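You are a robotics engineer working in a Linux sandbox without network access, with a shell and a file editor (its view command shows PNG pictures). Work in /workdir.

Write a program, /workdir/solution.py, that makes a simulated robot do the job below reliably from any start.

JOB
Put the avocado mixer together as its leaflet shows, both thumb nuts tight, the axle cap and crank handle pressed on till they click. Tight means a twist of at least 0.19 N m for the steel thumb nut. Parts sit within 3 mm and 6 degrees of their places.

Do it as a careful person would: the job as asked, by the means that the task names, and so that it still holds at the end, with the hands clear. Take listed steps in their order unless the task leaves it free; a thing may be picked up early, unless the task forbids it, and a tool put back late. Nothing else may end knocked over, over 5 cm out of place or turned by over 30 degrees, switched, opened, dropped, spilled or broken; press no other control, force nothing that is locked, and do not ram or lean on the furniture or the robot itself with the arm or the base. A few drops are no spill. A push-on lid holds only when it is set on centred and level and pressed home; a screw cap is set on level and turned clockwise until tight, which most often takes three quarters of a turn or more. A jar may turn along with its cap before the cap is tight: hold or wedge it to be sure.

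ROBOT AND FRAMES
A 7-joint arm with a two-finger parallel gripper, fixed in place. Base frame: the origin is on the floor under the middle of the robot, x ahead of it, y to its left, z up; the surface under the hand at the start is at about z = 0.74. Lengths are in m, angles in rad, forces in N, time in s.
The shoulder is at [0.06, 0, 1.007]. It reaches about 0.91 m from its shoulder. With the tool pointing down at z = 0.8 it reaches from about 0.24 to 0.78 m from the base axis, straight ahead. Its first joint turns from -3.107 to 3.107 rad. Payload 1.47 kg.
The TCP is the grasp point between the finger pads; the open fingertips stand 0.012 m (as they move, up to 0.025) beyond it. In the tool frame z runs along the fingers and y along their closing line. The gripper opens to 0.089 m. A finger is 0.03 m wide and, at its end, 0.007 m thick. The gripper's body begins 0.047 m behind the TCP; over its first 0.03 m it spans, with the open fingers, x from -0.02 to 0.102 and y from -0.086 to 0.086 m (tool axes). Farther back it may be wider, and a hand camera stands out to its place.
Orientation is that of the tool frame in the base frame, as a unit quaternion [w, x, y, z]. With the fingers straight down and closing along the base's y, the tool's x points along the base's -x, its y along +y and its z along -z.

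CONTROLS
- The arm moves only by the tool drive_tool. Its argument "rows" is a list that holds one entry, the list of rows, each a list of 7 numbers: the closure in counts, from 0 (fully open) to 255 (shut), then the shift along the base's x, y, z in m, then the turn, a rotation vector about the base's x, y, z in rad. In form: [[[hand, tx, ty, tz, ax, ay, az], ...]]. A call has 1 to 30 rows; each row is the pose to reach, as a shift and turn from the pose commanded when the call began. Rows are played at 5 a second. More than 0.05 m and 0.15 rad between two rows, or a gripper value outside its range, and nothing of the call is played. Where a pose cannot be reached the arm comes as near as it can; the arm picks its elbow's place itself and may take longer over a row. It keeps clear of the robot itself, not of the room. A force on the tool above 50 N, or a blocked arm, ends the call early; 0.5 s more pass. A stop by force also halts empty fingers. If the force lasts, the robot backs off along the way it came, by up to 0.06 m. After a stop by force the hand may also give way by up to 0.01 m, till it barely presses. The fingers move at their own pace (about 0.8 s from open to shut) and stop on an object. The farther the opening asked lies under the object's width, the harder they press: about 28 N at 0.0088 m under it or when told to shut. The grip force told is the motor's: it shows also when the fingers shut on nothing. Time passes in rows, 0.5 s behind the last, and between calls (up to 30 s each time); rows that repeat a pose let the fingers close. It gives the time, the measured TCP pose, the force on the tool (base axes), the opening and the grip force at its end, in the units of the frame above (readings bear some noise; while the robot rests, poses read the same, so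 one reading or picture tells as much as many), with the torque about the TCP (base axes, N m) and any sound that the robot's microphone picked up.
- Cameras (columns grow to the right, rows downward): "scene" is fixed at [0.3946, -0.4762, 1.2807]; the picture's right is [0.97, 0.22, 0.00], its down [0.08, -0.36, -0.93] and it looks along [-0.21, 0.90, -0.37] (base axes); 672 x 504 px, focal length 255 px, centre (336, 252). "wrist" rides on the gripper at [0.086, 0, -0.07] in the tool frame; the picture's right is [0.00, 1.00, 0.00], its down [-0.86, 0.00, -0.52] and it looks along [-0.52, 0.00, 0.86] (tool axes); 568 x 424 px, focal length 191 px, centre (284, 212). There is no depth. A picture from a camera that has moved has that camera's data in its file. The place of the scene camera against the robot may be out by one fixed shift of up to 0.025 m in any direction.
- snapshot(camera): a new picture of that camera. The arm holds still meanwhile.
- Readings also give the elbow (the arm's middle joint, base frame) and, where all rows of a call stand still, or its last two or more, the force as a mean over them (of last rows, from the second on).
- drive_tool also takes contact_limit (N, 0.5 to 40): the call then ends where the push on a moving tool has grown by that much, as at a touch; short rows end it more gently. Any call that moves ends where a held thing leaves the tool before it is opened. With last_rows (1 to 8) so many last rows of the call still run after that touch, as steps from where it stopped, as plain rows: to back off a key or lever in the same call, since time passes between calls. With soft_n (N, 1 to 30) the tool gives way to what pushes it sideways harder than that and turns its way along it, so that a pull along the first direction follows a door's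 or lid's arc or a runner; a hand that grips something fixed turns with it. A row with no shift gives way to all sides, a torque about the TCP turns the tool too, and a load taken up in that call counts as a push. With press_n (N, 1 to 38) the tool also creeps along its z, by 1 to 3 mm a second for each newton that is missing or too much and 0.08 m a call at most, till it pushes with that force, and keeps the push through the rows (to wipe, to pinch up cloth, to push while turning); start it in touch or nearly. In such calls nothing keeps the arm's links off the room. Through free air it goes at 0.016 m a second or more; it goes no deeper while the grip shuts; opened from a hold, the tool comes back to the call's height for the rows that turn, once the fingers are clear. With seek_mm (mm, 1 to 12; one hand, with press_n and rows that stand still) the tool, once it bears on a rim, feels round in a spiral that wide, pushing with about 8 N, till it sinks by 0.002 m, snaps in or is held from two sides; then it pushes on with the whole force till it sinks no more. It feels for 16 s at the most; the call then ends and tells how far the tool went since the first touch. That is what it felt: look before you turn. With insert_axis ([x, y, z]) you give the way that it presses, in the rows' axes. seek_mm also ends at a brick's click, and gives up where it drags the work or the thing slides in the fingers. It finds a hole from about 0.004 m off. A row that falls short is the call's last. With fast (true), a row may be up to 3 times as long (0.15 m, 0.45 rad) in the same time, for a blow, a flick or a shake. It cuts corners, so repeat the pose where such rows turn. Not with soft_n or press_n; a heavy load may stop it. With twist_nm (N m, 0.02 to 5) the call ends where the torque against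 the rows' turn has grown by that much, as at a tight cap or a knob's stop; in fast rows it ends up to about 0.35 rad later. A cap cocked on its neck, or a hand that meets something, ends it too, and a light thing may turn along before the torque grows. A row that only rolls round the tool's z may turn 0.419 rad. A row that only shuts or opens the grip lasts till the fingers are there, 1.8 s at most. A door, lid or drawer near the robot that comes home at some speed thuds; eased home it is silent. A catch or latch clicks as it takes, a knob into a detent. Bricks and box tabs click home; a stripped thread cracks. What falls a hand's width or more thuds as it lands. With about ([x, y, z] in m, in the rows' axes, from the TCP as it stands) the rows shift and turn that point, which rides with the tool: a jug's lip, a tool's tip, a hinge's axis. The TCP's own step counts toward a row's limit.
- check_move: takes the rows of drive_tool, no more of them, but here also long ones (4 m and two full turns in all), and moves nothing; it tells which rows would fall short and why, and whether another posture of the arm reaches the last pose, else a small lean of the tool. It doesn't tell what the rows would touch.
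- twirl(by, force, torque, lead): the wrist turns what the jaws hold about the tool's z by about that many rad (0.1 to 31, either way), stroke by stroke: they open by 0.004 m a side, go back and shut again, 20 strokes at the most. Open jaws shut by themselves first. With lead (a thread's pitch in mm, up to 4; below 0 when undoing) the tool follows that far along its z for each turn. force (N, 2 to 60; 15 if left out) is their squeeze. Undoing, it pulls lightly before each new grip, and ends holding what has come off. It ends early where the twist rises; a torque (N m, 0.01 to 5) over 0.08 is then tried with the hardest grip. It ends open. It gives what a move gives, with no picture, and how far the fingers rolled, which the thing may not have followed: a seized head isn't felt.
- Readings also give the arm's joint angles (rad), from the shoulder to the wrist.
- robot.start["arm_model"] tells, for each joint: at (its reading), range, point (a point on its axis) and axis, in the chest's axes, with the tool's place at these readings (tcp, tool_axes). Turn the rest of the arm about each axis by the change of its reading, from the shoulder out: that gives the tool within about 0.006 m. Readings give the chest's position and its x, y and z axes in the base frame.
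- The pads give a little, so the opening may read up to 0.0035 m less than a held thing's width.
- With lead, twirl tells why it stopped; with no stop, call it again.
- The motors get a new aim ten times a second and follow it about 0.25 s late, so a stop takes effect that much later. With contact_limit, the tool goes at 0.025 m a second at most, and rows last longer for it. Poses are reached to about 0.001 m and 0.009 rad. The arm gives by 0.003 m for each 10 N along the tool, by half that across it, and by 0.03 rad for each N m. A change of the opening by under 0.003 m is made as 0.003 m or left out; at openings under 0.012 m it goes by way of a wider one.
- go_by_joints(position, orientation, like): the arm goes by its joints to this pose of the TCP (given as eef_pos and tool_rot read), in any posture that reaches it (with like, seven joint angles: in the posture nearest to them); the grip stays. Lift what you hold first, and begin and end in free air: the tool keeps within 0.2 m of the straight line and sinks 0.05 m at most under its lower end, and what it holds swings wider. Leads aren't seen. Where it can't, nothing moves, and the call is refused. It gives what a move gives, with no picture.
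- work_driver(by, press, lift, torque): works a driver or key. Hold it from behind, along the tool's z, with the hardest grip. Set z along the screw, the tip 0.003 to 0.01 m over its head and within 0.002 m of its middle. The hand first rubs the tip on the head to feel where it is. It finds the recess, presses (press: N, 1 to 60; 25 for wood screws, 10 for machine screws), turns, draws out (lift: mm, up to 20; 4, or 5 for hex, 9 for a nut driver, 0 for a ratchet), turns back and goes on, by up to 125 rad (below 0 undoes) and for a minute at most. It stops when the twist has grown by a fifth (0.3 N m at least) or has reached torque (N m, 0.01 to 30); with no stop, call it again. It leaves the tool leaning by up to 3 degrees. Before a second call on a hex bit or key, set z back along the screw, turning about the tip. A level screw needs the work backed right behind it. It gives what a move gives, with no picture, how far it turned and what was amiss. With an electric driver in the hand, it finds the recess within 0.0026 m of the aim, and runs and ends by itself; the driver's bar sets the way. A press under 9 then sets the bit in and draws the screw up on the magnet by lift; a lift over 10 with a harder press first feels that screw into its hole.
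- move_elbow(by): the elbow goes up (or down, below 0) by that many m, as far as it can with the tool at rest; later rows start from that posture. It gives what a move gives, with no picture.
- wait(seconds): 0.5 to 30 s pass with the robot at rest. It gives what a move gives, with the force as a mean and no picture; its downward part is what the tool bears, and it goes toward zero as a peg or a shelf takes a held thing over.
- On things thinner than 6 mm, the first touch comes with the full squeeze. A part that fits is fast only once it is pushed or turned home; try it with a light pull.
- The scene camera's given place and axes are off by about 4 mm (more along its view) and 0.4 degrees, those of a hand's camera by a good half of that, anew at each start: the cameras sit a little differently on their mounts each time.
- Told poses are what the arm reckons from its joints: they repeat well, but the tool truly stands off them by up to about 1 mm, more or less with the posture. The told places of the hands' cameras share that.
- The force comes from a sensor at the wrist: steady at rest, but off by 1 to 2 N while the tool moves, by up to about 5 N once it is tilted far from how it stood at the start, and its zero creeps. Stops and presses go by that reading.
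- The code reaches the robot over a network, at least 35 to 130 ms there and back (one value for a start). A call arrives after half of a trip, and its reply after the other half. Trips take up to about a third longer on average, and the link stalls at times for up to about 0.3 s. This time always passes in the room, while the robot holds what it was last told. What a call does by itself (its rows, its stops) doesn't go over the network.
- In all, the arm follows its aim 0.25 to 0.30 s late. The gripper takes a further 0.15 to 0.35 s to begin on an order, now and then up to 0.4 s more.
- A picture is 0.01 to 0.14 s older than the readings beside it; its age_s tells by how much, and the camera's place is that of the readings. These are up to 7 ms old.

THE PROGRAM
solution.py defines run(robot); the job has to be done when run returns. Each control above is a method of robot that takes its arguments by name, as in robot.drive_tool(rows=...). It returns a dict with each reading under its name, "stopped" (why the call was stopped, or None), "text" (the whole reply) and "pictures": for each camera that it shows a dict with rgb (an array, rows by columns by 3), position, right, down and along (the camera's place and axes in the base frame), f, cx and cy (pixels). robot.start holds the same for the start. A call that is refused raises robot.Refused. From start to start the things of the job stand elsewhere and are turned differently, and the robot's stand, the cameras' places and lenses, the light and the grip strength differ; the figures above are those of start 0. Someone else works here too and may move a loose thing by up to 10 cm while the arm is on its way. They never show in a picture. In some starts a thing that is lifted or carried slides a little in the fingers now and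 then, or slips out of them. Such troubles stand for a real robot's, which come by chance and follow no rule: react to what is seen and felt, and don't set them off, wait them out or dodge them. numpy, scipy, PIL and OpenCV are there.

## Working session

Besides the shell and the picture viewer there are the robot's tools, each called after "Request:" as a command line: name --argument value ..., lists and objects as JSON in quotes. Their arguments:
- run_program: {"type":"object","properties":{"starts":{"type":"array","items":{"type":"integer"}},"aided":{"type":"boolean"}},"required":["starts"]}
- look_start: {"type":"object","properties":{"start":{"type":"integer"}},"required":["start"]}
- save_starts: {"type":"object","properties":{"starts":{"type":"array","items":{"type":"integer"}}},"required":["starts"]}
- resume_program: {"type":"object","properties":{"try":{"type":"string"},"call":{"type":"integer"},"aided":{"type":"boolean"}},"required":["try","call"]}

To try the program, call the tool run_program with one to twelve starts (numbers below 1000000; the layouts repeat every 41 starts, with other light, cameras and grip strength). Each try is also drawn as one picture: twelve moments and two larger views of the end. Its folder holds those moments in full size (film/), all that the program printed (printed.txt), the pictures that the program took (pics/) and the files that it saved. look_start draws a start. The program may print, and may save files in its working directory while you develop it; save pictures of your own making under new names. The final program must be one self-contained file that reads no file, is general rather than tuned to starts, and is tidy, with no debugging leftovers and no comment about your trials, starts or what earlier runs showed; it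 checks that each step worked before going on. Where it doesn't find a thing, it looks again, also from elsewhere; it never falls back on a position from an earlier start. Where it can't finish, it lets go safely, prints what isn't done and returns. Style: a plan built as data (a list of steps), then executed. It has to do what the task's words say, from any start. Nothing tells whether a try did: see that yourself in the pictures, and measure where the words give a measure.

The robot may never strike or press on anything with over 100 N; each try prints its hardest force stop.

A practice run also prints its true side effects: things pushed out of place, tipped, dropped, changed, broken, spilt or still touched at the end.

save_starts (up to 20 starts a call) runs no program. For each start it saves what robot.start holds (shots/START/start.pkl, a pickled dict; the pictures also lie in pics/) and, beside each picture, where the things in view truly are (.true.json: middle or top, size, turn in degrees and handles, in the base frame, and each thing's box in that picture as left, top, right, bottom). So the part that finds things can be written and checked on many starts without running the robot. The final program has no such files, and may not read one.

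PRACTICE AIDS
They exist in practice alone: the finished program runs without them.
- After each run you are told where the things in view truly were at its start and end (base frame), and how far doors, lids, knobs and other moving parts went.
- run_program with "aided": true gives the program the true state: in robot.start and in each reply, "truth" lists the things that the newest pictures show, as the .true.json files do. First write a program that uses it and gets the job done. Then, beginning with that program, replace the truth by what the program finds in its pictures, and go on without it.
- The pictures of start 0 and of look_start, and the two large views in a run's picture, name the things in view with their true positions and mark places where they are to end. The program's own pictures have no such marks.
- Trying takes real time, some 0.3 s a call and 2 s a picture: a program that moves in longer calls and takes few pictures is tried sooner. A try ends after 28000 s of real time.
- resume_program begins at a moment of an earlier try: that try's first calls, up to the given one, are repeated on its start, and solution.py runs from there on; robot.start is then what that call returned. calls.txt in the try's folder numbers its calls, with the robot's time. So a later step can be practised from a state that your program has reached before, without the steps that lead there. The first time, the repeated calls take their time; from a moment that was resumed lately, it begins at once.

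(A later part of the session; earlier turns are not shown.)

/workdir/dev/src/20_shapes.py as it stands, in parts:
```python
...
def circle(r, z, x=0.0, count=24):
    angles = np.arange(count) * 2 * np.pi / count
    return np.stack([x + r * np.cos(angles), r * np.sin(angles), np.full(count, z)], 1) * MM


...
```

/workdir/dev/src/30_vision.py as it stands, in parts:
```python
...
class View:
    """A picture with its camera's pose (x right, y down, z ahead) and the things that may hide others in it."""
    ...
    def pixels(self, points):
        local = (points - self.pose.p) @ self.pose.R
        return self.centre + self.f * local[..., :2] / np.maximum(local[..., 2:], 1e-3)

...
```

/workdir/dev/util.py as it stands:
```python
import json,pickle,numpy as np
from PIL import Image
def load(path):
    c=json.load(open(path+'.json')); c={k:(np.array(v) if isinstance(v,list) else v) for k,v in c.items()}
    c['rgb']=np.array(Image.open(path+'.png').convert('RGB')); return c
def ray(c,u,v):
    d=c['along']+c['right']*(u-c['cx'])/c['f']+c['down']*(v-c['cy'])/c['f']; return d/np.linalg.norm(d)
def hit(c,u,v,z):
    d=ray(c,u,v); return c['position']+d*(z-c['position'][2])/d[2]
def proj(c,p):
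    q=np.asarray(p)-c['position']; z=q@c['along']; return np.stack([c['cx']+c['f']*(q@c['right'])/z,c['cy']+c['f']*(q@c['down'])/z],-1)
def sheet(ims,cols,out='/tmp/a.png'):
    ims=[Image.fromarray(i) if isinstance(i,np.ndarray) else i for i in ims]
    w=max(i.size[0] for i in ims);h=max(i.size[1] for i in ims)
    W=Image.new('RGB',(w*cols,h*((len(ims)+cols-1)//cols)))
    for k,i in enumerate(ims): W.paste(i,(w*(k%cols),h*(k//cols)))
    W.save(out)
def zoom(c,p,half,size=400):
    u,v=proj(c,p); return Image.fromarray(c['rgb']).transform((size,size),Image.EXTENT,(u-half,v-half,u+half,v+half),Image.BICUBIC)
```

View /workdir/runs/025_start16/film.png

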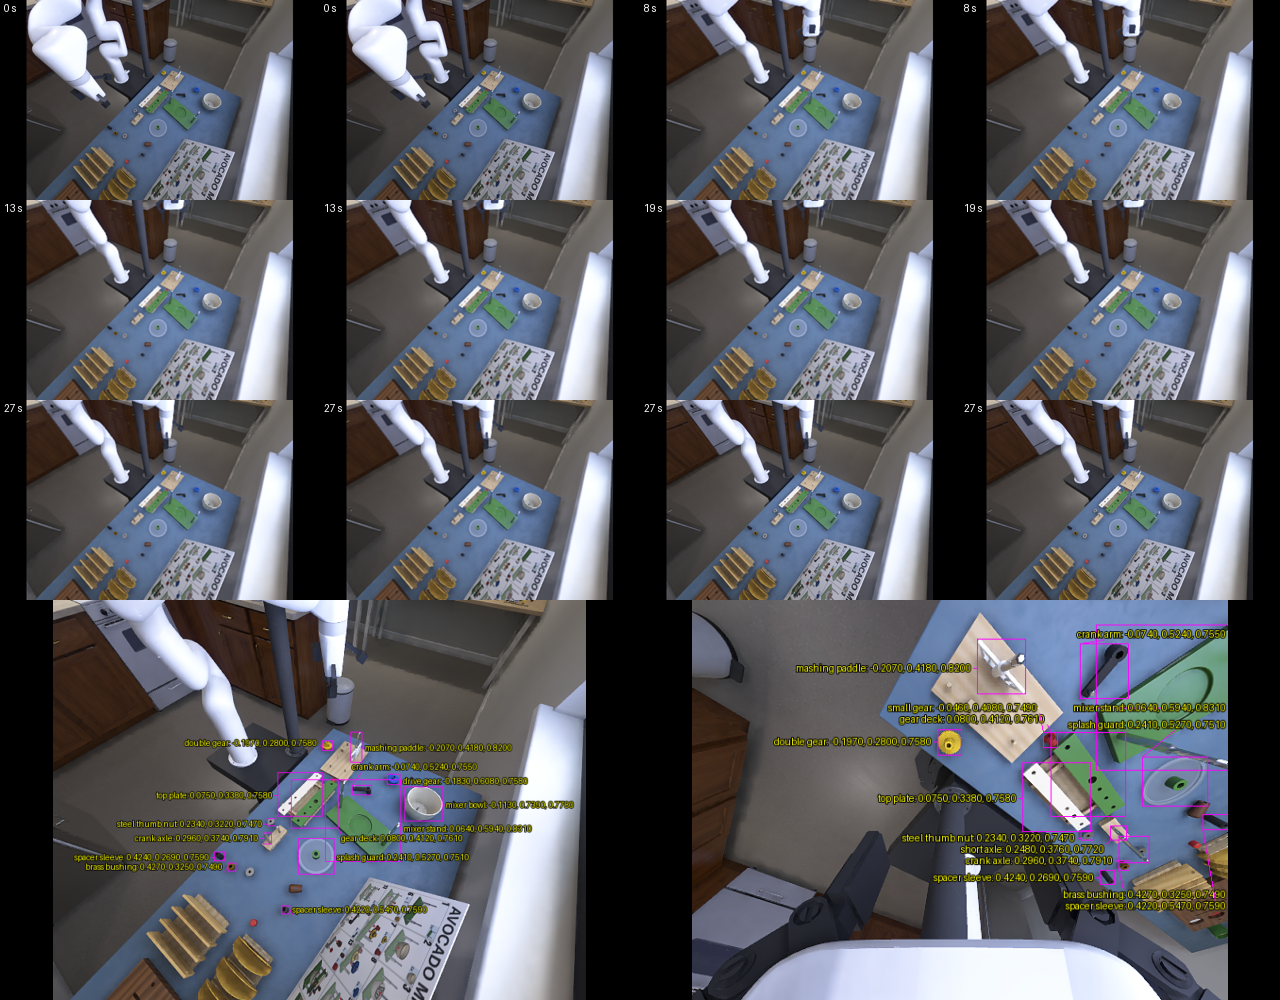

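```bash
cd /workdir/dev; python - <<'EOF'
from tf import *
from PIL import Image
ims=[]
for s in (16,0,5,10):
    f=glob.glob(f'../shots/{s}/pics/*scene.png')[0]; p=load(f[:-4]); v=View(p); im=np.ascontiguousarray(p['rgb'][...,:3]).copy()
    for x in np.arange(-.3,.11,.1):
        for y in np.arange(-.1,.31,.1):
            c=v.pixels(np.array([x,y,.74])); cv2.circle(im,tuple(int(k) for k in c),1,(255,255,0) if abs(x)>.01 and abs(y)>.01 else (255,0,0),-1)
    c=v.pixels(np.array([-.05,.1,.85])).astype(int); x0,y0=np.clip(c-(100,110),0,None)
    ims.append(cv2.resize(im[y0:y0+220,x0:x0+200],None,fx=2,fy=2,interpolation=cv2.INTER_CUBIC)); print(s,np.round(p['position'],2),x0,y0)
Image.fromarray(np.hstack(ims)).save('/tmp/a.png')
EOF
```

```text
16 [0.39 0.64 1.43] 173 60
0 [ 0.39 -0.48  1.28] 134 191
5 [0.23 0.64 1.43] 496 225
10 [0.23 0.64 1.43] 559 154
```

View /tmp/a.png

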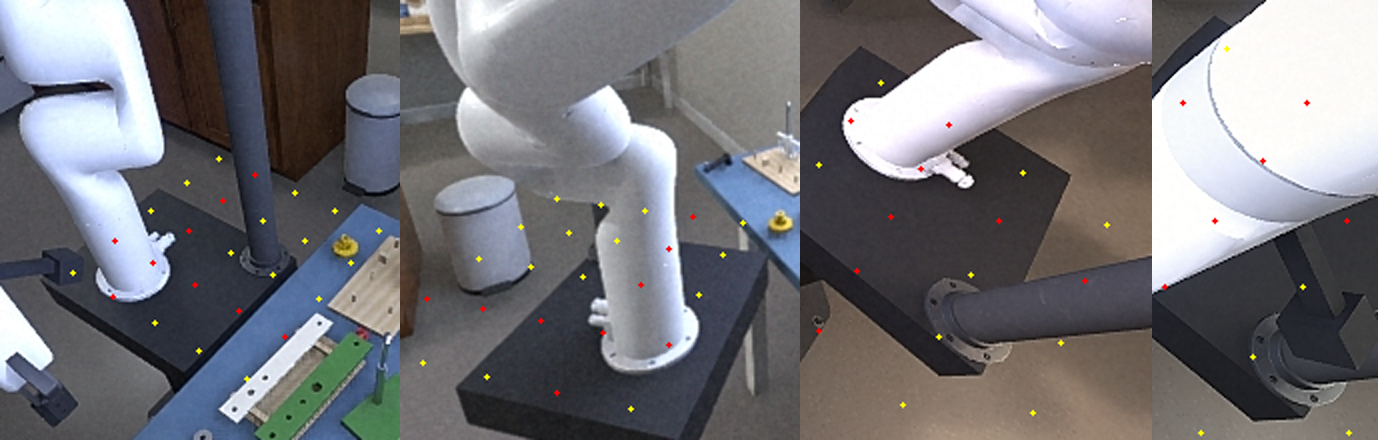

